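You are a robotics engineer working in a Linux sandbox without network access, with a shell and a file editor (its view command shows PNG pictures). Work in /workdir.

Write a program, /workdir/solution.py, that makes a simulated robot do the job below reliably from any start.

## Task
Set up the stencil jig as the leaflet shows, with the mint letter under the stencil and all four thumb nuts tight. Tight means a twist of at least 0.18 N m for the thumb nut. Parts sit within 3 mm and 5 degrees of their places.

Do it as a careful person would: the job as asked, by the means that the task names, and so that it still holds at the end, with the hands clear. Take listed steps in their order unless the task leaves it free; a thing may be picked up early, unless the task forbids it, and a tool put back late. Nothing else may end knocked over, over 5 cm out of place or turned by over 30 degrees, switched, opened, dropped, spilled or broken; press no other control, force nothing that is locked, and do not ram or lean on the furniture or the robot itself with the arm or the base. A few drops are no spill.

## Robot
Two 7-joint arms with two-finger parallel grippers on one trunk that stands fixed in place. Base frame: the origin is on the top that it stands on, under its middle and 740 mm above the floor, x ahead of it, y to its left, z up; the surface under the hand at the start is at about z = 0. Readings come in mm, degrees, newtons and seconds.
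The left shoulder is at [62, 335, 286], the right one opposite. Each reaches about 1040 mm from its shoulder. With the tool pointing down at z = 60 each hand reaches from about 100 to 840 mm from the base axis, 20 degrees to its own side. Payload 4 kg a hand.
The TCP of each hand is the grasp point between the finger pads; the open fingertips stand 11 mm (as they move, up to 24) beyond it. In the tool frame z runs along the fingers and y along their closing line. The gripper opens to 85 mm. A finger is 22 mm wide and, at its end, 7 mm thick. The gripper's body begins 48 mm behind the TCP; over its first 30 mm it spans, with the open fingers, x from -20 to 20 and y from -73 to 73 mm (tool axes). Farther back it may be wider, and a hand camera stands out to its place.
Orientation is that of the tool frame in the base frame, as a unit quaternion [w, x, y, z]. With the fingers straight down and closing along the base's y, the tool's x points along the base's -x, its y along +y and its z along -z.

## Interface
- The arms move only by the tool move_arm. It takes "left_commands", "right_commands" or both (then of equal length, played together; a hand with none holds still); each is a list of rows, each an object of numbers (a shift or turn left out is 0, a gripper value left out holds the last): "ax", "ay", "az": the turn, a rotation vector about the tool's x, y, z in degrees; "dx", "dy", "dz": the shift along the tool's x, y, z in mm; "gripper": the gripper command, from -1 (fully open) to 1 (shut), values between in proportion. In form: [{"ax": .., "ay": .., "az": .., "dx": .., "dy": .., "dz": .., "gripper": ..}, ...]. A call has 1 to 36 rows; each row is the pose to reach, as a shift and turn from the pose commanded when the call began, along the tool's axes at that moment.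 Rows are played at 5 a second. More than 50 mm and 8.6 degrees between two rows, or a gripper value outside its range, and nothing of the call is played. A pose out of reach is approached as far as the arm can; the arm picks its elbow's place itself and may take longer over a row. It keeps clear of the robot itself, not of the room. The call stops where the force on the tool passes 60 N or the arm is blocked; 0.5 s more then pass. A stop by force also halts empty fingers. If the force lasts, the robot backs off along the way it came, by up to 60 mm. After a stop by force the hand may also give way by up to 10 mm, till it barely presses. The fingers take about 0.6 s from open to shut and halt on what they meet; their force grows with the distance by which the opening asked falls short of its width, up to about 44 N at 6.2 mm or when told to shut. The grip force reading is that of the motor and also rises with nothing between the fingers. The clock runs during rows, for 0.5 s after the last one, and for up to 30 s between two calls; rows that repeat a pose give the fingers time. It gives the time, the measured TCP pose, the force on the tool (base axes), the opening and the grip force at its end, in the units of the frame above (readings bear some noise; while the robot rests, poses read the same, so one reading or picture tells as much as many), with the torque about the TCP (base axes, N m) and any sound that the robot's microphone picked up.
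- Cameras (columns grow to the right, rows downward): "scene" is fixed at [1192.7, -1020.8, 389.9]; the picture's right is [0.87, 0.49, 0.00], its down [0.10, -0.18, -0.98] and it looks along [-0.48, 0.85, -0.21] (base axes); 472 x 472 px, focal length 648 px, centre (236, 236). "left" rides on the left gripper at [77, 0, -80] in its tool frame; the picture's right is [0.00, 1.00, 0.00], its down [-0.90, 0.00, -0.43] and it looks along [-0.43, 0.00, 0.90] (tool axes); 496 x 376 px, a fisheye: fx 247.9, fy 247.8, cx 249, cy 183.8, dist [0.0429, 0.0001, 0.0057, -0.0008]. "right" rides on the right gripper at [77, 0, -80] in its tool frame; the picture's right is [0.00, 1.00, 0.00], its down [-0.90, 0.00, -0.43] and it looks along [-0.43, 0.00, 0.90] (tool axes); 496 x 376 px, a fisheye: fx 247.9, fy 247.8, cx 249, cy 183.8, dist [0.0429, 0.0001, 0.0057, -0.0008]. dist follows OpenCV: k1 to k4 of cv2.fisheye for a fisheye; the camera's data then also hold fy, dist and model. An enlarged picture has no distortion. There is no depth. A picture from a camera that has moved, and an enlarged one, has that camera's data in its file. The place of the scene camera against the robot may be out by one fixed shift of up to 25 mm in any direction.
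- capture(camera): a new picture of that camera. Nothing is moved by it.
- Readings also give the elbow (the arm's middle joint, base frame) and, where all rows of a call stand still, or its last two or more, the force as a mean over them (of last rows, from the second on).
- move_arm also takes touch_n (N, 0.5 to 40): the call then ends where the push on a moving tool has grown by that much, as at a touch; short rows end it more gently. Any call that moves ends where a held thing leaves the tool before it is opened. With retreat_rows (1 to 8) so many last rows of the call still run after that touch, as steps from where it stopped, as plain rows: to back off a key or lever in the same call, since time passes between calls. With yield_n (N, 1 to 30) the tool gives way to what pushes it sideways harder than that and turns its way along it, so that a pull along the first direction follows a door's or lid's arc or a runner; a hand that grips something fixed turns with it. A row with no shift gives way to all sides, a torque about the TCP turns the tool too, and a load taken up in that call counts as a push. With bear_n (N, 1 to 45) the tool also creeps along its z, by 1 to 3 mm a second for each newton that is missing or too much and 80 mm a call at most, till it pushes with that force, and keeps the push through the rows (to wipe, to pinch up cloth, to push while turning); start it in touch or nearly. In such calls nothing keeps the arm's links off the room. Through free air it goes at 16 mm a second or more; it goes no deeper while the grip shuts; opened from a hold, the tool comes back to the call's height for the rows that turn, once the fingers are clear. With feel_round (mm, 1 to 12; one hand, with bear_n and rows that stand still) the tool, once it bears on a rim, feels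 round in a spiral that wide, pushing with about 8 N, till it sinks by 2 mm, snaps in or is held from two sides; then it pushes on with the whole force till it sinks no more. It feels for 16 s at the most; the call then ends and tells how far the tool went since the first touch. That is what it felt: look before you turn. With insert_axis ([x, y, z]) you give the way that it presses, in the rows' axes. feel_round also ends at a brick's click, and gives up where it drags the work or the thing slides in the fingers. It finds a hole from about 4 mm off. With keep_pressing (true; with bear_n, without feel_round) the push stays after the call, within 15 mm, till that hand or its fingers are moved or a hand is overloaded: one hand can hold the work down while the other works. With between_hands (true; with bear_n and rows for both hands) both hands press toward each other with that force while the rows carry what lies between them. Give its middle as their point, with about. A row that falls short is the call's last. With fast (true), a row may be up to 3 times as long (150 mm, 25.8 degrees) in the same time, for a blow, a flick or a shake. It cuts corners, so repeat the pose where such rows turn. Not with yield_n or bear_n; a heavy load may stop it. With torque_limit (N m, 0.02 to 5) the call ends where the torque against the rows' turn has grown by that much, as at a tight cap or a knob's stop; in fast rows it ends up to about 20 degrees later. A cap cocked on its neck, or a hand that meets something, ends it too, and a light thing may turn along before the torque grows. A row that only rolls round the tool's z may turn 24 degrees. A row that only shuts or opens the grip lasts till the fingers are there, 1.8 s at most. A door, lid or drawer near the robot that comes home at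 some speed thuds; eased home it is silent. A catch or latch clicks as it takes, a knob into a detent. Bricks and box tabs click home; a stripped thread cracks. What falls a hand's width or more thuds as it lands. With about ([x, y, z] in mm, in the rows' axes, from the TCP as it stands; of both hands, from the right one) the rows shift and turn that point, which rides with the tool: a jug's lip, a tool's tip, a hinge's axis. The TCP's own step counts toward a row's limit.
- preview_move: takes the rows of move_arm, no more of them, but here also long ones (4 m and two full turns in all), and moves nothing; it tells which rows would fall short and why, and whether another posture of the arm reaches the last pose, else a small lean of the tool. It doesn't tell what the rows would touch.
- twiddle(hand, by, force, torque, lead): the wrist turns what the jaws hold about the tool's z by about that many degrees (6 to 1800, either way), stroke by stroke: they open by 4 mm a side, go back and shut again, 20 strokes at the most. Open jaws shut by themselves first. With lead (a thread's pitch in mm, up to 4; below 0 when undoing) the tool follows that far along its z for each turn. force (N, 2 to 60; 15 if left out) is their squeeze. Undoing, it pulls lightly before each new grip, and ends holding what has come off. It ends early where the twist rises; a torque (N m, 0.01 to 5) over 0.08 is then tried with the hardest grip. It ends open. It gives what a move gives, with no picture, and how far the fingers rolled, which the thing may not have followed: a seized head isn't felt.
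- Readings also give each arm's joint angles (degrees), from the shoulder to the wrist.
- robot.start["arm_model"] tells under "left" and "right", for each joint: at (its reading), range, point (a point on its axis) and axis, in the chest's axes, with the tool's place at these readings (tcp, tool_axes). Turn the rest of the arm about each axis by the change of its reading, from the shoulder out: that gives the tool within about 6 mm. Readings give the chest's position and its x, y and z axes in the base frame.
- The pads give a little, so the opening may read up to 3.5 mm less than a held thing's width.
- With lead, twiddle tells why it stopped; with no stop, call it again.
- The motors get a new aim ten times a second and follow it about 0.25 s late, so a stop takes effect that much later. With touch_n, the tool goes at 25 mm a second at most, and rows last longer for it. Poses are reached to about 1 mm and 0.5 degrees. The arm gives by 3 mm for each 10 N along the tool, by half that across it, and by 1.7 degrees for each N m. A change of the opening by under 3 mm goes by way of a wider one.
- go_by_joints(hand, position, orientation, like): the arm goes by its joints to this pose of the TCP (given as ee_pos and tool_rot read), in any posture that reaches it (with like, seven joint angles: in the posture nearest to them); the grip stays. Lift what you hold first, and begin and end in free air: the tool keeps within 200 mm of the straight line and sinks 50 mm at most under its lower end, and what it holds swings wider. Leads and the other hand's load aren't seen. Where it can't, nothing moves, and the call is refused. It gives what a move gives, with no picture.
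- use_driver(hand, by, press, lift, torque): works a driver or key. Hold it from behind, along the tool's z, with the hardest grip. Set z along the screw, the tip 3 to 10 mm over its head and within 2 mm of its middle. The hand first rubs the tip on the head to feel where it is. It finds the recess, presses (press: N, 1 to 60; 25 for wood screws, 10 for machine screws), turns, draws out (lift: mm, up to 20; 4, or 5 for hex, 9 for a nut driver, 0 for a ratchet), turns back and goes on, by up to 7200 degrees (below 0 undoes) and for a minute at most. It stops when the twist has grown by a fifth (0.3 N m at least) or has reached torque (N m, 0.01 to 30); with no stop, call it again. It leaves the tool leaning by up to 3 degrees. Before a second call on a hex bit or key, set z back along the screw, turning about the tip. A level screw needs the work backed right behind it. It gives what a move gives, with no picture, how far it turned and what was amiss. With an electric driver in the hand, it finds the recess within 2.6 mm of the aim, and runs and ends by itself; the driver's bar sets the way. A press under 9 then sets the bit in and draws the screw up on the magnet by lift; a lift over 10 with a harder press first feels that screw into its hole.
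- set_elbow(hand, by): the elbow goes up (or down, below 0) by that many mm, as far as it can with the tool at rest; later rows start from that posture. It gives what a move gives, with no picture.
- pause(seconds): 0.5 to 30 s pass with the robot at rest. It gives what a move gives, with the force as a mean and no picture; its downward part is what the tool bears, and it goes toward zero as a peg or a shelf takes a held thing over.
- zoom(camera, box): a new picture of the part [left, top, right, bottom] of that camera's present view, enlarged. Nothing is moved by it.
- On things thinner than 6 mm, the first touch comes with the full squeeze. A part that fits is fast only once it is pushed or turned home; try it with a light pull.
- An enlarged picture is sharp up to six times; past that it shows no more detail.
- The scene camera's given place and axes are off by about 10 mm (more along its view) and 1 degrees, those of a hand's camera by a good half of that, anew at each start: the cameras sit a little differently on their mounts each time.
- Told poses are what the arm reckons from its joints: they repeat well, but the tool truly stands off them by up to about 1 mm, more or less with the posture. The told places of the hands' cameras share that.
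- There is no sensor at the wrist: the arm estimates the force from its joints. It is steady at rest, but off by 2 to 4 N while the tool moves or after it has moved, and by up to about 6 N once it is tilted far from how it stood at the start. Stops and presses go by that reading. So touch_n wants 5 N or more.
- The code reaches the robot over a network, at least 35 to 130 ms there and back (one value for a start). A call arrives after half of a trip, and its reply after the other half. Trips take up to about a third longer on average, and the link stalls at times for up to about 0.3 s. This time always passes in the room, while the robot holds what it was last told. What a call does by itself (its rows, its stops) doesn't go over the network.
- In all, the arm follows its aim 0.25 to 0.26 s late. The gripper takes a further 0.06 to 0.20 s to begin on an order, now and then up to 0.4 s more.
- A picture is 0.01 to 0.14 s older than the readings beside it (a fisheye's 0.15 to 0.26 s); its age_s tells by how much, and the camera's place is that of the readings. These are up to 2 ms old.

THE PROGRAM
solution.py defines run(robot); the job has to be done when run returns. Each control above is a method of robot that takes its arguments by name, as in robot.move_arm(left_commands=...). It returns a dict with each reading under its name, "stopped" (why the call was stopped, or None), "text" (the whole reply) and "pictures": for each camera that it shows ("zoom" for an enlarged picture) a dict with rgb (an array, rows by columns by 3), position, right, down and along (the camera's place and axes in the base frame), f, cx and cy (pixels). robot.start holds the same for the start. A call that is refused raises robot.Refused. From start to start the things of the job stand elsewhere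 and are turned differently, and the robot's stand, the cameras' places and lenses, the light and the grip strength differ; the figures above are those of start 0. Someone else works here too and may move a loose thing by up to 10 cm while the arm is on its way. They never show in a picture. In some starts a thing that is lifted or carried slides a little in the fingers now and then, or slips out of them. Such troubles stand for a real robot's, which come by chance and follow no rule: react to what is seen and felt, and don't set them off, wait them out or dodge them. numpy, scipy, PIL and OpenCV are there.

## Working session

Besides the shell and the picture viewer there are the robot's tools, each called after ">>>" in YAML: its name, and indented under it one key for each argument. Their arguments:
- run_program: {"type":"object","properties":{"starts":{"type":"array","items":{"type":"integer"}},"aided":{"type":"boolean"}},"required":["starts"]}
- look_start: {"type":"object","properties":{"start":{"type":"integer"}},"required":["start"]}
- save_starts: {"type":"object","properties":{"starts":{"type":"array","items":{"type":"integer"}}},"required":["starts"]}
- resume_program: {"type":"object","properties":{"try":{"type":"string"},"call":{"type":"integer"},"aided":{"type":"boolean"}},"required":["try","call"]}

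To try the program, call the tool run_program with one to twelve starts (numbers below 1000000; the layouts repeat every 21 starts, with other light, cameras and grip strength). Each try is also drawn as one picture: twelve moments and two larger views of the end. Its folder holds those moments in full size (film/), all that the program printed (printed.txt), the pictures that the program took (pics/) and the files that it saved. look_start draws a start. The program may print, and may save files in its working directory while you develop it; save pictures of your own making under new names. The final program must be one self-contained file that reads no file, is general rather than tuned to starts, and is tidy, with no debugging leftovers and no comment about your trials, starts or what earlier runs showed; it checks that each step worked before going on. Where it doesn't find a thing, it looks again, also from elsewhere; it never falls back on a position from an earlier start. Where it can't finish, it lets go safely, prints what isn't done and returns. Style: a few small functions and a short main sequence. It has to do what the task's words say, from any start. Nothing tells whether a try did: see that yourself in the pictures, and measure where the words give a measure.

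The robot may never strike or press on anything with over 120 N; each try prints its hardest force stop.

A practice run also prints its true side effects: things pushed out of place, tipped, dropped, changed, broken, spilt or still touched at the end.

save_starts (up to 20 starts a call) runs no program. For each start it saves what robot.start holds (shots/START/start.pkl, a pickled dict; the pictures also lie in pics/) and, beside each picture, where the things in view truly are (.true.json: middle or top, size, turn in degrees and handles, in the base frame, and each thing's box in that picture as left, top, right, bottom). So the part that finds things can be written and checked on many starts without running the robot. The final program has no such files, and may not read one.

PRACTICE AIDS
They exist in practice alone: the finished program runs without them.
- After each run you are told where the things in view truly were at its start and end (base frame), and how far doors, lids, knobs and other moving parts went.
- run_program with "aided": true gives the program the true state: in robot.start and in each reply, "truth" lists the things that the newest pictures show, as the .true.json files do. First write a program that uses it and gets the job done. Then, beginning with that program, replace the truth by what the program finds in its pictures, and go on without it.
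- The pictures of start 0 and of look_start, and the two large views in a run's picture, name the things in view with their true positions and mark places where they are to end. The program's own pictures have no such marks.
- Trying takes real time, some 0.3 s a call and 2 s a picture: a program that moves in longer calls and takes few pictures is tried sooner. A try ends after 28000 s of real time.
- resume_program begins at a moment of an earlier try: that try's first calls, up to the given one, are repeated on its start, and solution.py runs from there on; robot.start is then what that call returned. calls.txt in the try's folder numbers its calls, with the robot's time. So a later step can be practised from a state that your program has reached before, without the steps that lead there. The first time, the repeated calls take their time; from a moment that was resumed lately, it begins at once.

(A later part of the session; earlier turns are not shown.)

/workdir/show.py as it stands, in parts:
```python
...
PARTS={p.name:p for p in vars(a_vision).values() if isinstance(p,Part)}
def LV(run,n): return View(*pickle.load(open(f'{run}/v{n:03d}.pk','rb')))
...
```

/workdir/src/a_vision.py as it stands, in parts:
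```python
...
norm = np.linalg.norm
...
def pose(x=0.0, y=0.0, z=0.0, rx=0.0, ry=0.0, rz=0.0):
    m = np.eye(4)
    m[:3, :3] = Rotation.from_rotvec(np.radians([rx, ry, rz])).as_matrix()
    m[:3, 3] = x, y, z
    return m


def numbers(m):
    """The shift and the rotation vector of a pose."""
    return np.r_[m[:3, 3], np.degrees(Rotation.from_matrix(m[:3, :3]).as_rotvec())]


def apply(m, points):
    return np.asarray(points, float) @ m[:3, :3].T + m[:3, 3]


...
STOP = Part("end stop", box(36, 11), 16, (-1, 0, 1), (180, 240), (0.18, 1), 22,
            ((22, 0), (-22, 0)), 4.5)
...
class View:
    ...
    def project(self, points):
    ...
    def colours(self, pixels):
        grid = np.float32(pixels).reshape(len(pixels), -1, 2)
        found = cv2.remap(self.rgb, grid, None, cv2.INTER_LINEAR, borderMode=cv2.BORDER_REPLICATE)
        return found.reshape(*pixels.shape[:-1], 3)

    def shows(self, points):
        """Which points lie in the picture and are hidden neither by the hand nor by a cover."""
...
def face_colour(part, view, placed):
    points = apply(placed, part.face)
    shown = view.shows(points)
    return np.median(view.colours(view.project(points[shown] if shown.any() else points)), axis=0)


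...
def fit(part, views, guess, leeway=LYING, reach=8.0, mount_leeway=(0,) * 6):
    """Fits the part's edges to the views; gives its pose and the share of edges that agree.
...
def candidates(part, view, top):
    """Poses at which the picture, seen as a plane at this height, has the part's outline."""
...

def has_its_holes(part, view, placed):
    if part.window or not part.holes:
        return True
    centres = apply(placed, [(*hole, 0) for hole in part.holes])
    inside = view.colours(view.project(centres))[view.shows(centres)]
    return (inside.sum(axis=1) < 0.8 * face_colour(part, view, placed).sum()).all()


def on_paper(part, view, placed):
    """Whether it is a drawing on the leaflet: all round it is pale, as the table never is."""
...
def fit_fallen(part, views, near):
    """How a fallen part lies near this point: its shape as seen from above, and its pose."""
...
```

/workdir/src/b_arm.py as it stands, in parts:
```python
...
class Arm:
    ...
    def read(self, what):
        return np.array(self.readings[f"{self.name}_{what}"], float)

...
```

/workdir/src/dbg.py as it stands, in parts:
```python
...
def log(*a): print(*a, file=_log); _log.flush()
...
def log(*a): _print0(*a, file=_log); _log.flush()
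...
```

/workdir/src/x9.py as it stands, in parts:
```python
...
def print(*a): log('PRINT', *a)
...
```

```bash
cd /workdir && export OMP_NUM_THREADS=1 OPENBLAS_NUM_THREADS=1 && nproc && cat > /tmp/q.py <<'E'
import sys,re,os; sys.path.insert(0,'/workdir')
from show import *
rows=[]
for run in sorted(glob.glob('/workdir/runs/02[2-9]_*')):
    if not os.path.exists(run+'/log.txt'): continue
    for l in open(run+'/log.txt'):
        m=re.match(r"\s+detect (end stop|side rail) \[(\d+)\] \(\) (\[.*\])",l)
        if m:
            part=PARTS[m[1]]
            try: v=LV(run,int(m[2]))
            except FileNotFoundError: continue
            for s in eval(m[3]):
                p=pose(*map(float,s.strip('[]').split()))
                cen=apply(p,[(*h,0) for h in part.holes]); f=face_colour(part,v,p)
                ins=v.colours(v.project(cen))[v.shows(cen)]
                if len(ins): rows.append((part.name,(norm(ins-f,axis=1)/norm(f)).min(),1-(ins.sum(1)/f.sum()).max()))
for n in ('end stop','side rail'):
    a=np.array([r[1:] for r in rows if r[0]==n]);print(n,len(a),np.percentile(a,[0,1,5,50],axis=0))
run=glob.glob('/workdir/runs/029_start146')[0]
for a in (76,82,92,98,190):
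    v=LV(run,a)
    for g in candidates(STOP,v,42)[:2]:
        p,s=fit(STOP,[v],g);cen=apply(p,[(*h,0) for h in STOP.holes]); f=face_colour(STOP,v,p)
        print(a,norm(v.colours(v.project(cen))-f,axis=1)/norm(f))
E
python3 /tmp/q.py; grep -h -B0 "EXAMINE.*\[90 0\]" runs/02*/log.txt | head; grep -l "EXAMINE.*\[90 0\]" runs/*/log.txt
```

```text
1
end stop 130 [[0.31 0.23]
 [0.33 0.32]
 [0.41 0.42]
 [0.62 0.63]]
side rail 140 [[0.31 0.33]
 [0.34 0.36]
 [0.45 0.47]
 [0.63 0.65]]
76 [0.28 0.32]
76 [0.24 0.32]
82 [0.28 0.28]
82 [0.31 0.54]
92 [0.26 0.3 ]
92 [0.26 0.35]
98 [0.25 0.26]
98 [0.24 0.31]
190 [0.26 0.33]
190 [0.28 0.4 ]
PRINT EXAMINE side rail [381 -93 61] -> ('[90 0]', '[359.07 -156.07 27.97 13.65 -13.33 -89.37]')
--
PRINT EXAMINE side rail [370 -115 43] -> ('[90 0]', '[359.24 -147.49 29.05 13.14 -13.15 -89.23]')
--
PRINT EXAMINE side rail [370 -115 44] -> ('[90 0]', '[358.19 -160.23 30.29 24.5 -24.44 -87.54]')
--
PRINT EXAMINE side rail [560 92 37] -> ('[90 0]', '[558.94 94.09 36.98 8.76 -5.4 -89.66]')
--
PRINT EXAMINE side rail [561 93 36] -> ('[90 0]', '[561.24 95.94 17.23 -8.71 8.14 -89.62]')
--
runs/020_start16/log.txt
runs/020_start18/log.txt
runs/022_start16/log.txt
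runs/025_start0/log.txt
runs/025_start2/log.txt
runs/025_start9/log.txt
runs/029_start146/log.txt
```

```bash
cd /workdir && export OMP_NUM_THREADS=1 OPENBLAS_NUM_THREADS=1 && cp src/a_vision.py old/a_vision_029.py && python3 - <<'E'
s=open('src/a_vision.py').read()
old='''def has_its_holes(part, view, placed):
    if part.window or not part.holes:
        return True
    centres = apply(placed, [(*hole, 0) for hole in part.holes])
    inside = view.colours(view.project(centres))[view.shows(centres)]
    return (inside.sum(axis=1) < 0.8 * face_colour(part, view, placed).sum()).all()
'''
new='''def has_its_holes(part, view, placed):
    """Whether they stand out from its face, be they dark or filled by a pin."""
    if part.window or not part.holes:
        return True
    centres = apply(placed, [(*hole, 0) for hole in part.holes])
    inside = view.colours(view.project(centres))[view.shows(centres)]
    face = face_colour(part, view, placed)
    return (norm(inside - face, axis=1) > 0.2 * norm(face)).all()
'''
assert old in s
open('src/a_vision.py','w').write(s.replace(old,new))
E
cat > /tmp/q.py <<'E'
import sys,re,os; sys.path.insert(0,'/workdir')
from show import *
for run in sorted(glob.glob('/workdir/runs/025_*')+glob.glob('/workdir/runs/024_*')+glob.glob('/workdir/runs/029_*')):
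    n=0
    for l in open(run+'/log.txt'):
        if l.startswith('#'): n=int(l.split()[0][1:])
        m=re.match(r"PRINT EXAMINE (end stop|side rail) \[(.*?)\] -> (.*)",l)
        if m:
            V=[LV(run,n-1),LV(run,n+1)]
            r=fit_fallen(PARTS[m[1]],V,np.array(m[2].split(),float))
            print(run[-12:],n,m[1],m[3],'=>',r and (r[0].tipped,numbers(r[1]).round(1)),flush=True)
E
timeout 560 python3 /tmp/q.py
```

```text
024_start106 111 side rail None => None
024_start106 115 side rail ('[0 0]', '[341.99 257 18.24 -0.28 0.23 -7.74]') => ((0, 0), array([342. , 257. ,  18.2,  -0.3,   0.2,  -7.7]))
024_start109 123 side rail ('[0 0]', '[306.77 262.17 18.23 0.12 -0.12 -0.43]') => ((0, 0), array([306.8, 262.2,  18.2,   0.1,  -0.1,  -0.4]))
024_start116 42 end stop ('[0 0]', '[525.04 298.77 16.78 2.65 -1.09 -74.66]') => ((0, 0), array([525.1, 298.8,  16.7,   2.4,  -0.9, -74.7]))
s/025_start0 49 end stop ('[90 0]', '[561.37 273.59 22.5 5.27 -4.01 -78.98]') => ((90, 0), array([561.6, 273.6,  22.6,  -0.7,   1.1, -79. ]))
s/025_start0 62 end stop ('[90 0]', '[561.17 273.41 22.09 4.71 -3.61 -79.07]') => ((90, 0), array([561.2, 273.4,  22.1,   4.7,  -3.6, -79.1]))
s/025_start0 79 end stop ('[90 0]', '[580.63 276.26 20.88 2.04 -3.16 -78.97]') => ((90, 0), array([580.6, 276.3,  20.9,   2. ,  -3.2, -79. ]))
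s/025_start0 98 end stop ('[0 0]', '[259.3 350.84 15.74 4.35 -2.34 -61.15]') => ((0, 0), array([259.3, 350.8,  15.7,   4.4,  -2.3, -61.1]))
s/025_start0 136 end stop ('[0 0]', '[485.57 253.62 34.46 2.77 -2.43 -85.42]') => ((0, 0), array([485.6, 253.6,  34.5,   2.8,  -2.4, -85.4]))
s/025_start0 218 side rail ('[0 0]', '[459.69 234.05 17.4 -0.48 0.54 0.91]') => ((0, 0), array([459.7, 234. ,  17.4,  -0.4,   0.5,   0.9]))
s/025_start0 255 side rail ('[0 0]', '[444.73 288.07 18.21 0.02 -0.07 -2.13]') => ((0, 0), array([444.7, 288.1,  18.2,   0. ,  -0.1,  -2.1]))
/025_start12 49 end stop ('[0 0]', '[533.25 170.23 27.91 -24.54 10.22 57.73]') => ((0, 0), array([533.2, 170.2,  27.9, -24.6,  10.1,  57.7]))
/025_start12 68 end stop ('[0 0]', '[532.16 291.65 17.38 10.12 3.06 51.57]') => ((0, 0), array([532.2, 291.7,  17.4,  10.1,   3.1,  51.6]))
/025_start12 106 end stop ('[0 0]', '[405.13 138.9 36.26 -9.05 -10.58 85.67]') => ((0, 0), array([405.1, 138.9,  36.3,  -9. , -10.6,  85.7]))
/025_start12 182 side rail ('[0 0]', '[451.13 56.21 43.13 0.1 0.65 2.72]') => ((0, 0), array([451.1,  56.2,  43.1,   0.1,   0.6,   2.7]))
/025_start12 222 side rail ('[0 0]', '[460.46 79.98 43.49 -0.75 0.43 -1.3]') => ((0, 0), array([460.5,  80. ,  43.5,  -0.7,   0.5,  -1.3]))
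/025_start14 49 end stop ('[0 0]', '[510.13 50.07 41.67 -5.28 6.16 -90.2]') => ((0, 0), array([510.1,  50.1,  41.7,  -5.3,   6.2, -90.2]))
/025_start14 87 end stop ('[0 0]', '[421.91 286.84 16.44 5.19 -2.32 -66.31]') => ((0, 0), array([421.9, 286.8,  16.4,   5.2,  -2.3, -66.3]))
/025_start14 164 side rail ('[0 0]', '[464.02 -57.48 61.5 0.36 0.04 1.61]') => ((0, 0), array([464. , -57.5,  61.5,   0.4,   0. ,   1.6]))
/025_start14 196 side rail None => None
/025_start14 200 side rail ('[0 0]', '[407.37 311.33 17.62 -0.44 0.13 10.12]') => ((0, 0), array([407.4, 311.3,  17.6,  -0.4,   0.1,  10.1]))
/025_start14 218 side rail None => None
/025_start14 222 side rail ('[0 0]', '[422.71 227.53 18.28 -0 -0.33 8.3]') => ((0, 0), array([422.7, 227.5,  18.3,  -0. ,  -0.3,   8.3]))
s/025_start2 49 end stop ('[0 0]', '[471.48 265.79 16.71 -1.31 -0.28 -6.65]') => ((0, 0), array([471.5, 265.8,  16.7,  -1.2,  -0.3,  -6.6]))
s/025_start2 66 end stop ('[0 0]', '[537.92 123.8 16.46 0.16 -0.33 -3.49]') => ((0, 0), array([537.9, 123.8,  16.5,   0.2,  -0.3,  -3.5]))
s/025_start2 79 end stop ('[0 0]', '[537.77 123.84 16.16 0.31 -0.18 -3.43]') => ((0, 0), array([537.8, 123.8,  16.2,   0.3,  -0.2,  -3.4]))
s/025_start2 98 end stop ('[0 0]', '[539.38 137.85 15.4 0.27 0.82 0.16]') => ((0, 0), array([539.4, 137.8,  15.4,   0.3,   0.8,   0.2]))
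s/025_start2 138 end stop ('[90 0]', '[430.65 -16.69 47.5 1.83 0.19 52.87]') => ((90, 0), array([430.9, -16.5,  48.1,   6.4,   2.3,  53.1]))
s/025_start2 157 end stop ('[0 0]', '[323.24 331.65 17.95 -6.33 -6.38 70.23]') => ((0, 0), array([323.1, 331.7,  18.1,  -8.6,  -8.1,  70. ]))
s/025_start2 236 side rail ('[0 0]', '[478.21 163.53 17.95 1.33 0.28 18.7]') => ((0, 0), array([478.2, 163.5,  17.9,   1.3,   0.3,  18.7]))
s/025_start2 273 side rail ('[0 0]', '[460.27 149.07 18.74 -0.23 -0.26 -9.11]') => ((0, 0), array([460.3, 149.1,  18.7,  -0.2,  -0.3,  -9.1]))
s/025_start6 49 end stop ('[0 0]', '[433.73 189.05 15.33 2.23 0.11 -44.52]') => ((0, 0), array([433.7, 189.1,  15.3,   1.9,   0.2, -44.5]))
s/025_start6 62 end stop ('[0 0]', '[434.51 188.22 18.68 5.55 -3.97 -44.39]') => ((0, 0), array([434.5, 188.2,  18.7,   5.4,  -3.9, -44.4]))
s/025_start6 100 end stop ('[0 0]', '[445.28 201.45 16.89 7.22 -5.58 -88.12]') => ((0, 0), array([445.3, 201.5,  16.9,   7.2,  -5.6, -88.1]))
s/025_start6 181 side rail ('[0 0]', '[436.67 -37.64 44.02 0.59 -0.05 9.09]') => ((0, 0), array([436.7, -37.6,  44. ,   0.6,  -0. ,   9.1]))
s/025_start6 219 side rail ('[0 0]', '[453.29 7.04 18.14 0.07 -0.05 -1.59]') => ((0, 0), array([453.3,   7.1,  18.1,  -0. ,  -0. ,  -1.6]))
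s/025_start6 232 side rail ('[0 0]', '[453.21 6.98 17.49 -0.29 0.42 -1.43]') => ((0, 0), array([453.2,   7. ,  17.5,  -0.3,   0.4,  -1.4]))
s/025_start6 249 side rail ('[0 0]', '[454.29 23.23 18.22 -0.18 0.1 -7.18]') => ((0, 0), array([454.3,  23.2,  18.2,  -0.2,   0.1,  -7.2]))
s/025_start9 49 end stop ('[0 0]', '[479.87 317.9 15.59 3.09 -1.82 -73.03]') => ((0, 0), array([479.9, 317.9,  15.6,   3.1,  -1.8, -73. ]))
s/025_start9 87 end stop ('[0 0]', '[441.71 83.88 42.54 10.88 4.14 49.39]') => ((0, 0), array([441.3,  84.4,  42.9,  -5.2,  -3.5,  49.6]))
s/025_start9 163 side rail ('[90 0]', '[469.58 109.46 74.12 0.54 -0.33 5.09]') => ((90, 0), array([469.6, 109.5,  74.4,   0.8,  -0.5,   5.1]))
s/025_start9 182 side rail ('[0 0]', '[463.06 227.25 17.82 0.1 0.28 4.11]') => ((0, 0), array([463.1, 227.3,  17.8,   0.1,   0.3,   4.1]))
s/025_start9 219 side rail None => None
s/025_start9 223 side rail ('[0 0]', '[425.16 182.4 43.98 -0.41 0.13 -1.09]') => ((0, 0), array([425.1, 182.4,  43.9,  -0.4,   0.1,  -1.1]))
029_start132 141 side rail ('[0 0]', '[441.04 124.59 15.8 0.06 0.73 -1.13]') => ((0, 0), array([441. , 124.6,  15.8,   0.1,   0.7,  -1.1]))
029_start146 77 end stop None => ((0, 0), array([388.4,  69.8,  41.7,  -1.8,   3.2, -89.8]))
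029_start146 83 end stop ('[90 0]', '[385.22 70.21 43.79 8.67 -5.29 -90.11]') => ((0, 0), array([388.4,  69.7,  41. ,  -5.8,   5.7, -89.8]))
029_start146 93 end stop None => ((0, 0), array([388.2,  69.3,  40.5,  -7.2,   6.7, -89.6]))
029_start146 99 end stop None => ((0, 0), array([388.5,  69.9,  42. ,  -5.9,   6.7, -89.7]))
029_start146 106 end stop None => ((0, 0), array([388.5,  71.6,  40.7,  -5. ,   7.7, -89.7]))
029_start146 113 end stop None => ((0, 0), array([387.7,  69.9,  42.5,   6.5,  -4.8, -90. ]))
029_start146 120 end stop None => ((0, 0), array([387.9,  71.5,  42.7,   5.5,  -6. , -89.8]))
029_start146 133 end stop None => ((0, 0), array([388.5,  69.8,  42.1,  -6.9,   7.7, -89.5]))
029_start146 144 end stop None => ((0, 0), array([388.4,  71.5,  42.3,   0.9,  -0.3, -89.9]))
029_start146 150 end stop ('[90 0]', '[391.02 71.4 40.61 3.28 0.86 -90.07]') => ((0, 0), array([388.4,  71.6,  41.4,  -5.9,   7.6, -89.7]))
029_start146 161 end stop None => ((0, 0), array([387.9,  69.7,  41.6,   2.4,  -1.2, -90. ]))
029_start146 167 end stop None => ((0, 0), array([388.6,  69.8,  41.7,  -6.1,   6.4, -89.7]))
029_start146 174 end stop None => ((0, 0), array([388. ,  71.3,  43. ,   5.7,  -6. , -89.9]))
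029_start146 181 end stop ('[90 0]', '[388.69 74.52 55.76 4.21 4.81 -89.95]') => ((0, 0), array([387.9,  70.1,  42.9,   6.5,  -4.5, -90.1]))
029_start146 191 end stop ('[0 0]', '[388.12 69.73 41.45 -7.21 7.35 -89.6]') => ((0, 0), array([388.1,  69.8,  41.5,  -7.2,   7.3, -89.6]))
```

```bash
cd /workdir && cat src/a_vision.py src/b_arm.py src/c_job.py > solution.py && python3 -c "import ast;ast.parse(open('solution.py').read())" && (python3 -m pyflakes solution.py 2>&1 | head -3); awk '{ if (length($0)>m) m=length($0) } END {print m, NR}' solution.py; grep -n -i "open(\|pickle\|truth\|print(\|trial\|earlier run" solution.py; cat nutstat.py; ls runs/029_start146 | grep -v '^v[0-9]'
```

```text
python3.13: No module named pyflakes
102 1035
270:def best_values(trials, slopes, offsets, merits, widths):
271:    """Draws each trial to the edges near it; gives the best one and the edges that agree."""
273:        misses = (offsets - (trials @ slopes.T)[..., None]) / width[:, None]
278:        normal = weighted @ slopes + np.eye(trials.shape[1])
279:        trials = np.linalg.solve(normal, weighted @ targets[..., None])[..., 0]
280:    best = np.argmax(nearness.max(axis=2).sum(axis=1) - 0.5 * (trials ** 2).sum(axis=1))
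281:    return trials[best], ((abs(misses[best]) < 1.5) & (merits > 0)).any(axis=1)
1022:            print(f"Setback: {trouble}.")
1035:        print("Not done:", ", ".join(step.part.name for step in job.to_do()))
import sys,glob,re,pickle
sys.path.insert(0,'/workdir')
from show import *
for run in sorted(sum([glob.glob('/workdir/runs/'+a+'*') for a in sys.argv[1:]],[])):
    F={tuple(f[1]):f for f in fits(run) if f[0]=='thumb nut'}
    out=[];cur=None
    for l in open(run+'/log.txt'):
        if 'travel<put' in l or 'travel<carry' in l: cur=[l.split()[2]];out.append(cur)
        m=re.search(r'fit thumb nut inspect\S+ \[(\d+), (\d+)\]',l)
        if m and cur is not None:
            k=tuple(map(int,m.groups()));f=F[k];v=LV(run,k[0])
            if v.gap>33: continue
            if len(cur)==1: g=inv(v.tool)@f[2];cur.append('g(%.1f %.1f)'%(g[0,3],g[2,3]))
            h=inv(v.tool)@f[3];cur.append('(%.1f %.1f)'%(h[0,3],h[2,3]))
        if 'lower<finds' in l: cur.append(re.search(r'\[\S+ \S+ (\S+)',l).group(1))
    print(run[-8:])
    for c in out:
        if len(c)>1: print('   ',' '.join(c))
calls.txt
film
film.png
fits.pk
log.txt
pics
printed.txt
solution.py
```

>>> run_program:
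  starts: [147,148,149,150,151,153,154,155,156,157,158,159]

```text
start 147: the program ran to its end; ended at 1214 s after 310 calls; force stops 0; side effects: none; picture: runs/030_start147/film.png
truly, at the start (base frame, mm): stencil jig middle [460.0, 70.0, 33.0], turned 90.0 degrees; side rail middle [459.0, 253.0, 9.0], turned 97.0 degrees; end stop middle [575.0, 438.0, 8.0], turned 95.0 degrees; side rail middle [440.0, 327.0, 9.0], turned 87.0 degrees; end stop middle [259.0, 350.0, 8.0], turned 119.0 degrees; small serif letter middle [486.0, -316.0, 9.0], turned 110.0 degrees; stencil frame middle [422.0, -158.0, 7.0], turned 92.0 degrees; thumb nut middle [662.0, -54.0, 10.0], turned 104.0 degrees; thumb nut middle [604.0, -102.0, 10.0], turned 75.0 degrees; thumb nut middle [614.0, 222.0, 10.0], turned 98.0 degrees; thumb nut middle [589.0, 282.0, 10.0], turned 74.0 degrees; leaflet middle [180.0, 0.0, 133.0], turned 96.0 degrees
truly, at the end (base frame, mm): stencil jig middle [461.0, 70.0, 33.0], turned 90.0 degrees; side rail middle [462.0, 8.0, 35.0], turned 90.0 degrees; end stop middle [533.0, 70.0, 34.0], turned 90.0 degrees; side rail middle [461.0, 131.0, 35.0], turned 90.0 degrees; small serif letter middle [460.0, 69.0, 35.0], turned 90.0 degrees; stencil frame middle [462.0, 69.0, 50.0], turned 90.0 degrees; thumb nut middle [382.0, 8.0, 66.0], turned 69.0 degrees; thumb nut middle [542.0, 9.0, 66.0], turned 36.0 degrees; thumb nut middle [541.0, 131.0, 66.0], turned 58.0 degrees; thumb nut middle [381.0, 130.0, 66.0], turned 36.0 degrees
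Setback: the side rail is no longer where it was.

start 148: the program ran to its end; ended at 1205 s after 303 calls; force stops 0; side effects: none; picture: runs/030_start148/film.png
truly, at the start (base frame, mm): stencil jig middle [460.0, 70.0, 33.0], turned 90.0 degrees; side rail middle [422.0, 244.0, 9.0], turned 82.0 degrees; end stop middle [528.0, 450.0, 8.0], turned 105.0 degrees; side rail middle [452.0, 330.0, 9.0], turned 85.0 degrees; end stop middle [295.0, 381.0, 8.0], turned 73.0 degrees; small serif letter middle [438.0, -351.0, 9.0], turned 96.0 degrees; stencil frame middle [473.0, -157.0, 7.0], turned 89.0 degrees; thumb nut middle [621.0, -18.0, 10.0], turned 76.0 degrees; thumb nut middle [605.0, -106.0, 10.0], turned 113.0 degrees; thumb nut middle [654.0, 211.0, 10.0], turned 94.0 degrees; thumb nut middle [613.0, 142.0, 10.0], turned 74.0 degrees; leaflet middle [182.0, -16.0, 133.0], turned 95.0 degrees
truly, at the end (base frame, mm): stencil jig middle [461.0, 70.0, 33.0], turned 90.0 degrees; side rail middle [462.0, 8.0, 35.0], turned 90.0 degrees; end stop middle [533.0, 70.0, 34.0], turned 90.0 degrees; side rail middle [460.0, 131.0, 35.0], turned 90.0 degrees; small serif letter middle [460.0, 70.0, 35.0], turned 90.0 degrees; stencil frame middle [461.0, 70.0, 50.0], turned 91.0 degrees; thumb nut middle [381.0, 9.0, 66.0], turned 26.0 degrees; thumb nut middle [541.0, 9.0, 66.0], turned 67.0 degrees; thumb nut middle [380.0, 131.0, 66.0], turned 48.0 degrees; thumb nut middle [540.0, 131.0, 66.0], turned 26.0 degrees
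Setback: the thumb nut is no longer where it was.

start 149: the program ran to its end; ended at 1194 s after 294 calls; force stops 0; side effects: none; picture: runs/030_start149/film.png
truly, at the start (base frame, mm): stencil jig middle [460.0, -30.0, 33.0], turned 90.0 degrees; side rail middle [482.0, 153.0, 9.0], turned 97.0 degrees; end stop middle [322.0, 334.0, 8.0], turned 69.0 degrees; side rail middle [455.0, 226.0, 9.0], turned 85.0 degrees; end stop middle [410.0, 324.0, 8.0], turned 76.0 degrees; small serif letter middle [508.0, -410.0, 9.0], turned 90.0 degrees; stencil frame middle [462.0, -253.0, 7.0], turned 90.0 degrees; thumb nut middle [601.0, -267.0, 10.0], turned 104.0 degrees; thumb nut middle [603.0, -29.0, 10.0], turned 84.0 degrees; thumb nut middle [641.0, 116.0, 10.0], turned 76.0 degrees; thumb nut middle [625.0, 220.0, 10.0], turned 125.0 degrees; leaflet middle [204.0, -14.0, 133.0], turned 87.0 degrees
truly, at the end (base frame, mm): stencil jig middle [460.0, -29.0, 33.0], turned 90.0 degrees; side rail middle [461.0, -91.0, 35.0], turned 90.0 degrees; side rail middle [460.0, 31.0, 35.0], turned 90.0 degrees; end stop middle [532.0, -29.0, 34.0], turned 90.0 degrees; small serif letter middle [461.0, -29.0, 35.0], turned 90.0 degrees; stencil frame middle [460.0, -29.0, 50.0], turned 90.0 degrees; thumb nut middle [540.0, -90.0, 66.0], turned 65.0 degrees; thumb nut middle [380.0, -91.0, 66.0], turned 43.0 degrees; thumb nut middle [540.0, 32.0, 66.0], turned 29.0 degrees; thumb nut middle [380.0, 31.0, 66.0], turned 81.0 degrees
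Setback: the end stop is no longer where it was.

start 150: the program ran to its end; ended at 1198 s after 323 calls; force stops 0; side effects: none; picture: runs/030_start150/film.png
truly, at the start (base frame, mm): stencil jig middle [460.0, -30.0, 33.0], turned 90.0 degrees; side rail middle [391.0, 133.0, 9.0], turned 86.0 degrees; end stop middle [550.0, 333.0, 8.0], turned 68.0 degrees; side rail middle [471.0, 213.0, 9.0], turned 81.0 degrees; end stop middle [405.0, 342.0, 8.0], turned 78.0 degrees; small serif letter middle [349.0, -428.0, 9.0], turned 126.0 degrees; stencil frame middle [444.0, -254.0, 7.0], turned 89.0 degrees; thumb nut middle [572.0, -261.0, 10.0], turned 83.0 degrees; thumb nut middle [638.0, -182.0, 10.0], turned 102.0 degrees; thumb nut middle [625.0, 21.0, 10.0], turned 99.0 degrees; thumb nut middle [617.0, 124.0, 10.0], turned 83.0 degrees; leaflet middle [174.0, 58.0, 133.0], turned 92.0 degrees
truly, at the end (base frame, mm): stencil jig middle [460.0, -31.0, 33.0], turned 90.0 degrees; side rail middle [459.0, -92.0, 35.0], turned 90.0 degrees; end stop middle [532.0, -30.0, 34.0], turned 91.0 degrees; side rail middle [459.0, 30.0, 35.0], turned 90.0 degrees; small serif letter middle [460.0, -31.0, 35.0], turned 90.0 degrees; stencil frame middle [459.0, -30.0, 50.0], turned 90.0 degrees; thumb nut middle [540.0, -91.0, 66.0], turned 45.0 degrees; thumb nut middle [380.0, -92.0, 66.0], turned 64.0 degrees; thumb nut middle [539.0, 31.0, 66.0], turned 62.0 degrees; thumb nut middle [379.0, 30.0, 66.0], turned 47.0 degrees

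start 151: the program ran to its end; ended at 1166 s after 285 calls; force stops 0; side effects: none; picture: runs/030_start151/film.png
truly, at the start (base frame, mm): stencil jig middle [460.0, 70.0, 33.0], turned 90.0 degrees; side rail middle [464.0, 251.0, 9.0], turned 92.0 degrees; end stop middle [564.0, 342.0, 8.0], turned 61.0 degrees; side rail middle [338.0, 316.0, 9.0], turned 97.0 degrees; end stop middle [496.0, 395.0, 8.0], turned 83.0 degrees; small serif letter middle [448.0, -330.0, 9.0], turned 94.0 degrees; stencil frame middle [476.0, -155.0, 7.0], turned 88.0 degrees; thumb nut middle [619.0, -141.0, 10.0], turned 58.0 degrees; thumb nut middle [611.0, -56.0, 10.0], turned 78.0 degrees; thumb nut middle [647.0, 173.0, 10.0], turned 86.0 degrees; thumb nut middle [612.0, 245.0, 10.0], turned 95.0 degrees; leaflet middle [197.0, -9.0, 133.0], turned 81.0 degrees
truly, at the end (base frame, mm): stencil jig middle [461.0, 70.0, 33.0], turned 90.0 degrees; side rail middle [461.0, 9.0, 35.0], turned 90.0 degrees; side rail middle [461.0, 131.0, 35.0], turned 90.0 degrees; small serif letter middle [461.0, 70.0, 35.0], turned 90.0 degrees; stencil frame middle [462.0, 70.0, 50.0], turned 90.0 degrees; thumb nut middle [541.0, 9.0, 66.0], turned 27.0 degrees; thumb nut middle [381.0, 9.0, 66.0], turned 47.0 degrees; thumb nut middle [541.0, 131.0, 66.0], turned 55.0 degrees; thumb nut middle [381.0, 131.0, 66.0], turned 68.0 degrees

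start 153: the program ran to its end; ended at 1183 s after 307 calls; force stops 0; side effects: none; picture: runs/030_start153/film.png
truly, at the start (base frame, mm): stencil jig middle [460.0, -130.0, 33.0], turned 90.0 degrees; side rail middle [426.0, 40.0, 9.0], turned 101.0 degrees; end stop middle [457.0, 244.0, 8.0], turned 74.0 degrees; side rail middle [443.0, 122.0, 9.0], turned 87.0 degrees; end stop middle [348.0, 239.0, 8.0], turned 103.0 degrees; small serif letter middle [476.0, -543.0, 9.0], turned 79.0 degrees; stencil frame middle [391.0, -352.0, 7.0], turned 93.0 degrees; thumb nut middle [652.0, -351.0, 10.0], turned 90.0 degrees; thumb nut middle [580.0, -336.0, 10.0], turned 73.0 degrees; thumb nut middle [635.0, -25.0, 10.0], turned 111.0 degrees; thumb nut middle [578.0, 99.0, 10.0], turned 112.0 degrees; leaflet middle [206.0, -28.0, 133.0], turned 87.0 degrees
truly, at the end (base frame, mm): stencil jig middle [459.0, -131.0, 33.0], turned 90.0 degrees; side rail middle [461.0, -192.0, 35.0], turned 91.0 degrees; side rail middle [458.0, -70.0, 35.0], turned 90.0 degrees; small serif letter middle [459.0, -131.0, 35.0], turned 91.0 degrees; stencil frame middle [460.0, -131.0, 50.0], turned 90.0 degrees; thumb nut middle [540.0, -191.0, 66.0], turned 54.0 degrees; thumb nut middle [380.0, -193.0, 66.0], turned 35.0 degrees; thumb nut middle [539.0, -69.0, 66.0], turned 68.0 degrees; thumb nut middle [379.0, -71.0, 66.0], turned 72.0 degrees

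start 154: the program ran to its end; ended at 1176 s after 282 calls; force stops 0; side effects: none; picture: runs/030_start154/film.png
truly, at the start (base frame, mm): stencil jig middle [460.0, -30.0, 33.0], turned 90.0 degrees; side rail middle [431.0, 135.0, 9.0], turned 91.0 degrees; end stop middle [444.0, 359.0, 8.0], turned 100.0 degrees; side rail middle [466.0, 212.0, 9.0], turned 76.0 degrees; end stop middle [287.0, 305.0, 8.0], turned 79.0 degrees; small serif letter middle [432.0, -421.0, 9.0], turned 99.0 degrees; stencil frame middle [453.0, -252.0, 7.0], turned 88.0 degrees; thumb nut middle [601.0, -265.0, 10.0], turned 84.0 degrees; thumb nut middle [608.0, -67.0, 10.0], turned 103.0 degrees; thumb nut middle [642.0, 5.0, 10.0], turned 118.0 degrees; thumb nut middle [584.0, 126.0, 10.0], turned 67.0 degrees; leaflet middle [208.0, 20.0, 133.0], turned 89.0 degrees
truly, at the end (base frame, mm): stencil jig middle [459.0, -30.0, 33.0], turned 90.0 degrees; side rail middle [460.0, -91.0, 35.0], turned 90.0 degrees; end stop middle [531.0, -30.0, 34.0], turned 90.0 degrees; side rail middle [460.0, 30.0, 35.0], turned 90.0 degrees; small serif letter middle [460.0, -30.0, 35.0], turned 90.0 degrees; stencil frame middle [460.0, -30.0, 50.0], turned 90.0 degrees; thumb nut middle [539.0, -91.0, 66.0], turned 41.0 degrees; thumb nut middle [379.0, -91.0, 66.0], turned 60.0 degrees; thumb nut middle [539.0, 31.0, 66.0], turned 74.0 degrees; thumb nut middle [379.0, 31.0, 66.0], turned 26.0 degrees

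start 155: the program ran to its end; ended at 1214 s after 312 calls; force stops 0; side effects: none; picture: runs/030_start155/film.png
truly, at the start (base frame, mm): stencil jig middle [460.0, -30.0, 33.0], turned 90.0 degrees; side rail middle [412.0, 162.0, 9.0], turned 89.0 degrees; end stop middle [319.0, 286.0, 8.0], turned 92.0 degrees; side rail middle [461.0, 229.0, 9.0], turned 94.0 degrees; end stop middle [428.0, 325.0, 8.0], turned 118.0 degrees; small serif letter middle [318.0, -420.0, 9.0], turned 104.0 degrees; stencil frame middle [473.0, -259.0, 7.0], turned 87.0 degrees; thumb nut middle [644.0, -215.0, 10.0], turned 113.0 degrees; thumb nut middle [625.0, -112.0, 10.0], turned 61.0 degrees; thumb nut middle [607.0, 77.0, 10.0], turned 83.0 degrees; thumb nut middle [612.0, 185.0, 10.0], turned 113.0 degrees; leaflet middle [170.0, -3.0, 133.0], turned 89.0 degrees
truly, at the end (base frame, mm): stencil jig middle [461.0, -30.0, 33.0], turned 90.0 degrees; side rail middle [461.0, -91.0, 35.0], turned 90.0 degrees; side rail middle [462.0, 31.0, 35.0], turned 90.0 degrees; small serif letter middle [460.0, -30.0, 35.0], turned 90.0 degrees; stencil frame middle [462.0, -30.0, 50.0], turned 90.0 degrees; thumb nut middle [541.0, -91.0, 66.0], turned 63.0 degrees; thumb nut middle [381.0, 31.0, 66.0], turned 33.0 degrees; thumb nut middle [381.0, -91.0, 66.0], turned 34.0 degrees; thumb nut middle [541.0, 31.0, 66.0], turned 59.0 degrees
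Setback: the thumb nut is no longer where it was.

start 156: the program ran to its end; ended at 1200 s after 300 calls; force stops 0; side effects: none; picture: runs/030_start156/film.png
truly, at the start (base frame, mm): stencil jig middle [460.0, 70.0, 33.0], turned 90.0 degrees; side rail middle [471.0, 240.0, 9.0], turned 94.0 degrees; end stop middle [460.0, 411.0, 8.0], turned 113.0 degrees; side rail middle [341.0, 304.0, 9.0], turned 89.0 degrees; end stop middle [263.0, 372.0, 8.0], turned 58.0 degrees; small serif letter middle [434.0, -299.0, 9.0], turned 82.0 degrees; stencil frame middle [445.0, -151.0, 7.0], turned 91.0 degrees; thumb nut middle [588.0, -172.0, 10.0], turned 95.0 degrees; thumb nut middle [619.0, -101.0, 10.0], turned 76.0 degrees; thumb nut middle [660.0, 172.0, 10.0], turned 91.0 degrees; thumb nut middle [625.0, 283.0, 10.0], turned 119.0 degrees; leaflet middle [209.0, -46.0, 133.0], turned 87.0 degrees
truly, at the end (base frame, mm): stencil jig middle [461.0, 70.0, 33.0], turned 90.0 degrees; side rail middle [461.0, 8.0, 35.0], turned 90.0 degrees; end stop middle [532.0, 70.0, 34.0], turned 90.0 degrees; side rail middle [461.0, 131.0, 35.0], turned 90.0 degrees; small serif letter middle [460.0, 70.0, 35.0], turned 90.0 degrees; stencil frame middle [461.0, 70.0, 50.0], turned 90.0 degrees; thumb nut middle [541.0, 9.0, 66.0], turned 58.0 degrees; thumb nut middle [381.0, 9.0, 66.0], turned 35.0 degrees; thumb nut middle [541.0, 131.0, 66.0], turned 63.0 degrees; thumb nut middle [381.0, 131.0, 66.0], turned 78.0 degrees

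start 157: the program ran to its end; ended at 1164 s after 294 calls; force stops 0; side effects: none; picture: runs/030_start157/film.png
truly, at the start (base frame, mm): stencil jig middle [460.0, -30.0, 33.0], turned 90.0 degrees; side rail middle [463.0, 162.0, 9.0], turned 87.0 degrees; end stop middle [498.0, 327.0, 8.0], turned 106.0 degrees; side rail middle [468.0, 236.0, 9.0], turned 89.0 degrees; end stop middle [374.0, 337.0, 8.0], turned 77.0 degrees; small serif letter middle [342.0, -404.0, 9.0], turned 83.0 degrees; stencil frame middle [442.0, -252.0, 7.0], turned 88.0 degrees; thumb nut middle [571.0, -253.0, 10.0], turned 84.0 degrees; thumb nut middle [615.0, -151.0, 10.0], turned 127.0 degrees; thumb nut middle [617.0, 21.0, 10.0], turned 88.0 degrees; thumb nut middle [641.0, 82.0, 10.0], turned 120.0 degrees; leaflet middle [221.0, 38.0, 133.0], turned 90.0 degrees
truly, at the end (base frame, mm): stencil jig middle [461.0, -29.0, 33.0], turned 90.0 degrees; side rail middle [461.0, -91.0, 35.0], turned 90.0 degrees; side rail middle [462.0, 31.0, 35.0], turned 90.0 degrees; small serif letter middle [461.0, -29.0, 35.0], turned 90.0 degrees; stencil frame middle [461.0, -29.0, 50.0], turned 90.0 degrees; thumb nut middle [541.0, -90.0, 66.0], turned 45.0 degrees; thumb nut middle [381.0, -90.0, 66.0], turned 90.0 degrees; thumb nut middle [541.0, 32.0, 66.0], turned 48.0 degrees; thumb nut middle [381.0, 32.0, 66.0], turned 87.0 degrees

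start 158: the program ran to its end; ended at 1163 s after 300 calls; force stops 0; side effects: none; picture: runs/030_start158/film.png
truly, at the start (base frame, mm): stencil jig middle [460.0, -30.0, 33.0], turned 90.0 degrees; side rail middle [438.0, 136.0, 9.0], turned 85.0 degrees; end stop middle [476.0, 322.0, 8.0], turned 108.0 degrees; side rail middle [455.0, 223.0, 9.0], turned 89.0 degrees; end stop middle [327.0, 298.0, 8.0], turned 92.0 degrees; small serif letter middle [494.0, -421.0, 9.0], turned 81.0 degrees; stencil frame middle [433.0, -256.0, 7.0], turned 84.0 degrees; thumb nut middle [653.0, -260.0, 10.0], turned 85.0 degrees; thumb nut middle [585.0, -236.0, 10.0], turned 83.0 degrees; thumb nut middle [657.0, 54.0, 10.0], turned 108.0 degrees; thumb nut middle [597.0, 158.0, 10.0], turned 71.0 degrees; leaflet middle [213.0, 5.0, 133.0], turned 90.0 degrees
truly, at the end (base frame, mm): stencil jig middle [461.0, -30.0, 33.0], turned 90.0 degrees; side rail middle [460.0, -92.0, 35.0], turned 90.0 degrees; end stop middle [533.0, -30.0, 34.0], turned 90.0 degrees; side rail middle [461.0, 30.0, 35.0], turned 90.0 degrees; small serif letter middle [461.0, -30.0, 35.0], turned 90.0 degrees; stencil frame middle [461.0, -31.0, 50.0], turned 90.0 degrees; thumb nut middle [541.0, -91.0, 66.0], turned 52.0 degrees; thumb nut middle [381.0, -91.0, 66.0], turned 51.0 degrees; thumb nut middle [540.0, 31.0, 66.0], turned 75.0 degrees; thumb nut middle [380.0, 31.0, 66.0], turned 44.0 degrees

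start 159: the program ran to its end; ended at 1206 s after 308 calls; force stops 0; side effects: none; picture: runs/030_start159/film.png
truly, at the start (base frame, mm): stencil jig middle [460.0, -30.0, 33.0], turned 90.0 degrees; side rail middle [446.0, 137.0, 9.0], turned 94.0 degrees; end stop middle [529.0, 294.0, 8.0], turned 52.0 degrees; side rail middle [459.0, 222.0, 9.0], turned 88.0 degrees; end stop middle [353.0, 307.0, 8.0], turned 82.0 degrees; small serif letter middle [412.0, -423.0, 9.0], turned 73.0 degrees; stencil frame middle [474.0, -255.0, 7.0], turned 89.0 degrees; thumb nut middle [632.0, -249.0, 10.0], turned 78.0 degrees; thumb nut middle [621.0, -64.0, 10.0], turned 80.0 degrees; thumb nut middle [654.0, 51.0, 10.0], turned 118.0 degrees; thumb nut middle [624.0, 143.0, 10.0], turned 61.0 degrees; leaflet middle [222.0, 26.0, 133.0], turned 92.0 degrees
truly, at the end (base frame, mm): stencil jig middle [460.0, -30.0, 33.0], turned 91.0 degrees; side rail middle [461.0, -91.0, 35.0], turned 91.0 degrees; end stop middle [532.0, -29.0, 34.0], turned 91.0 degrees; side rail middle [460.0, 31.0, 35.0], turned 91.0 degrees; small serif letter middle [460.0, -30.0, 35.0], turned 91.0 degrees; stencil frame middle [460.0, -30.0, 50.0], turned 91.0 degrees; thumb nut middle [541.0, -90.0, 66.0], turned 39.0 degrees; thumb nut middle [381.0, -92.0, 66.0], turned 37.0 degrees; thumb nut middle [539.0, 32.0, 66.0], turned 79.0 degrees; thumb nut middle [379.0, 30.0, 66.0], turned 20.0 degrees
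```

View /workdir/runs/030_start155/film.png

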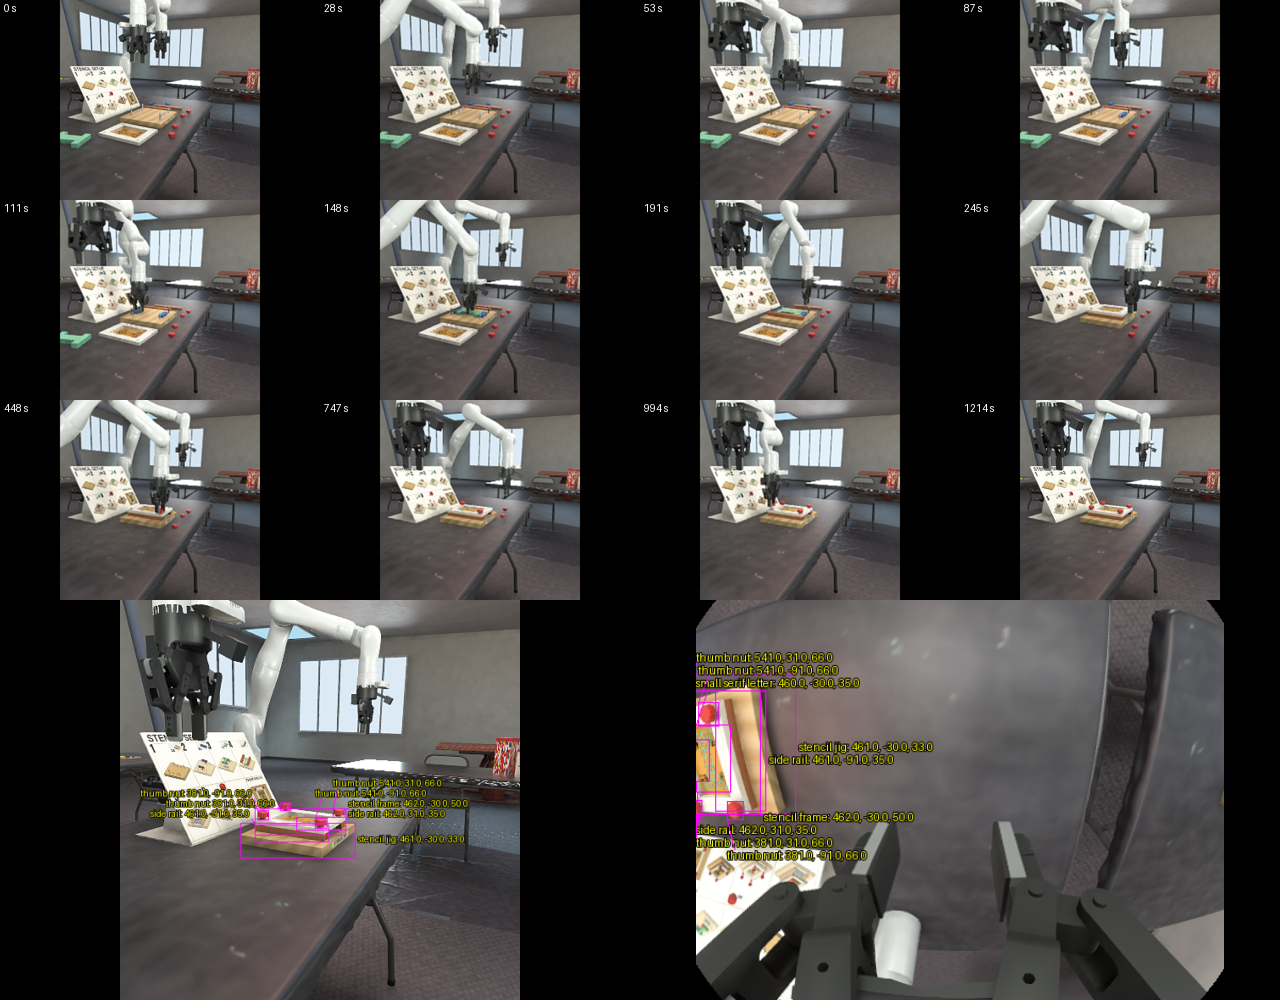

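>>> run_program:
  starts: [5,17]

```text
start 5: the simulator could not run this start; take another

start 17: the simulator could not run this start; take another
```

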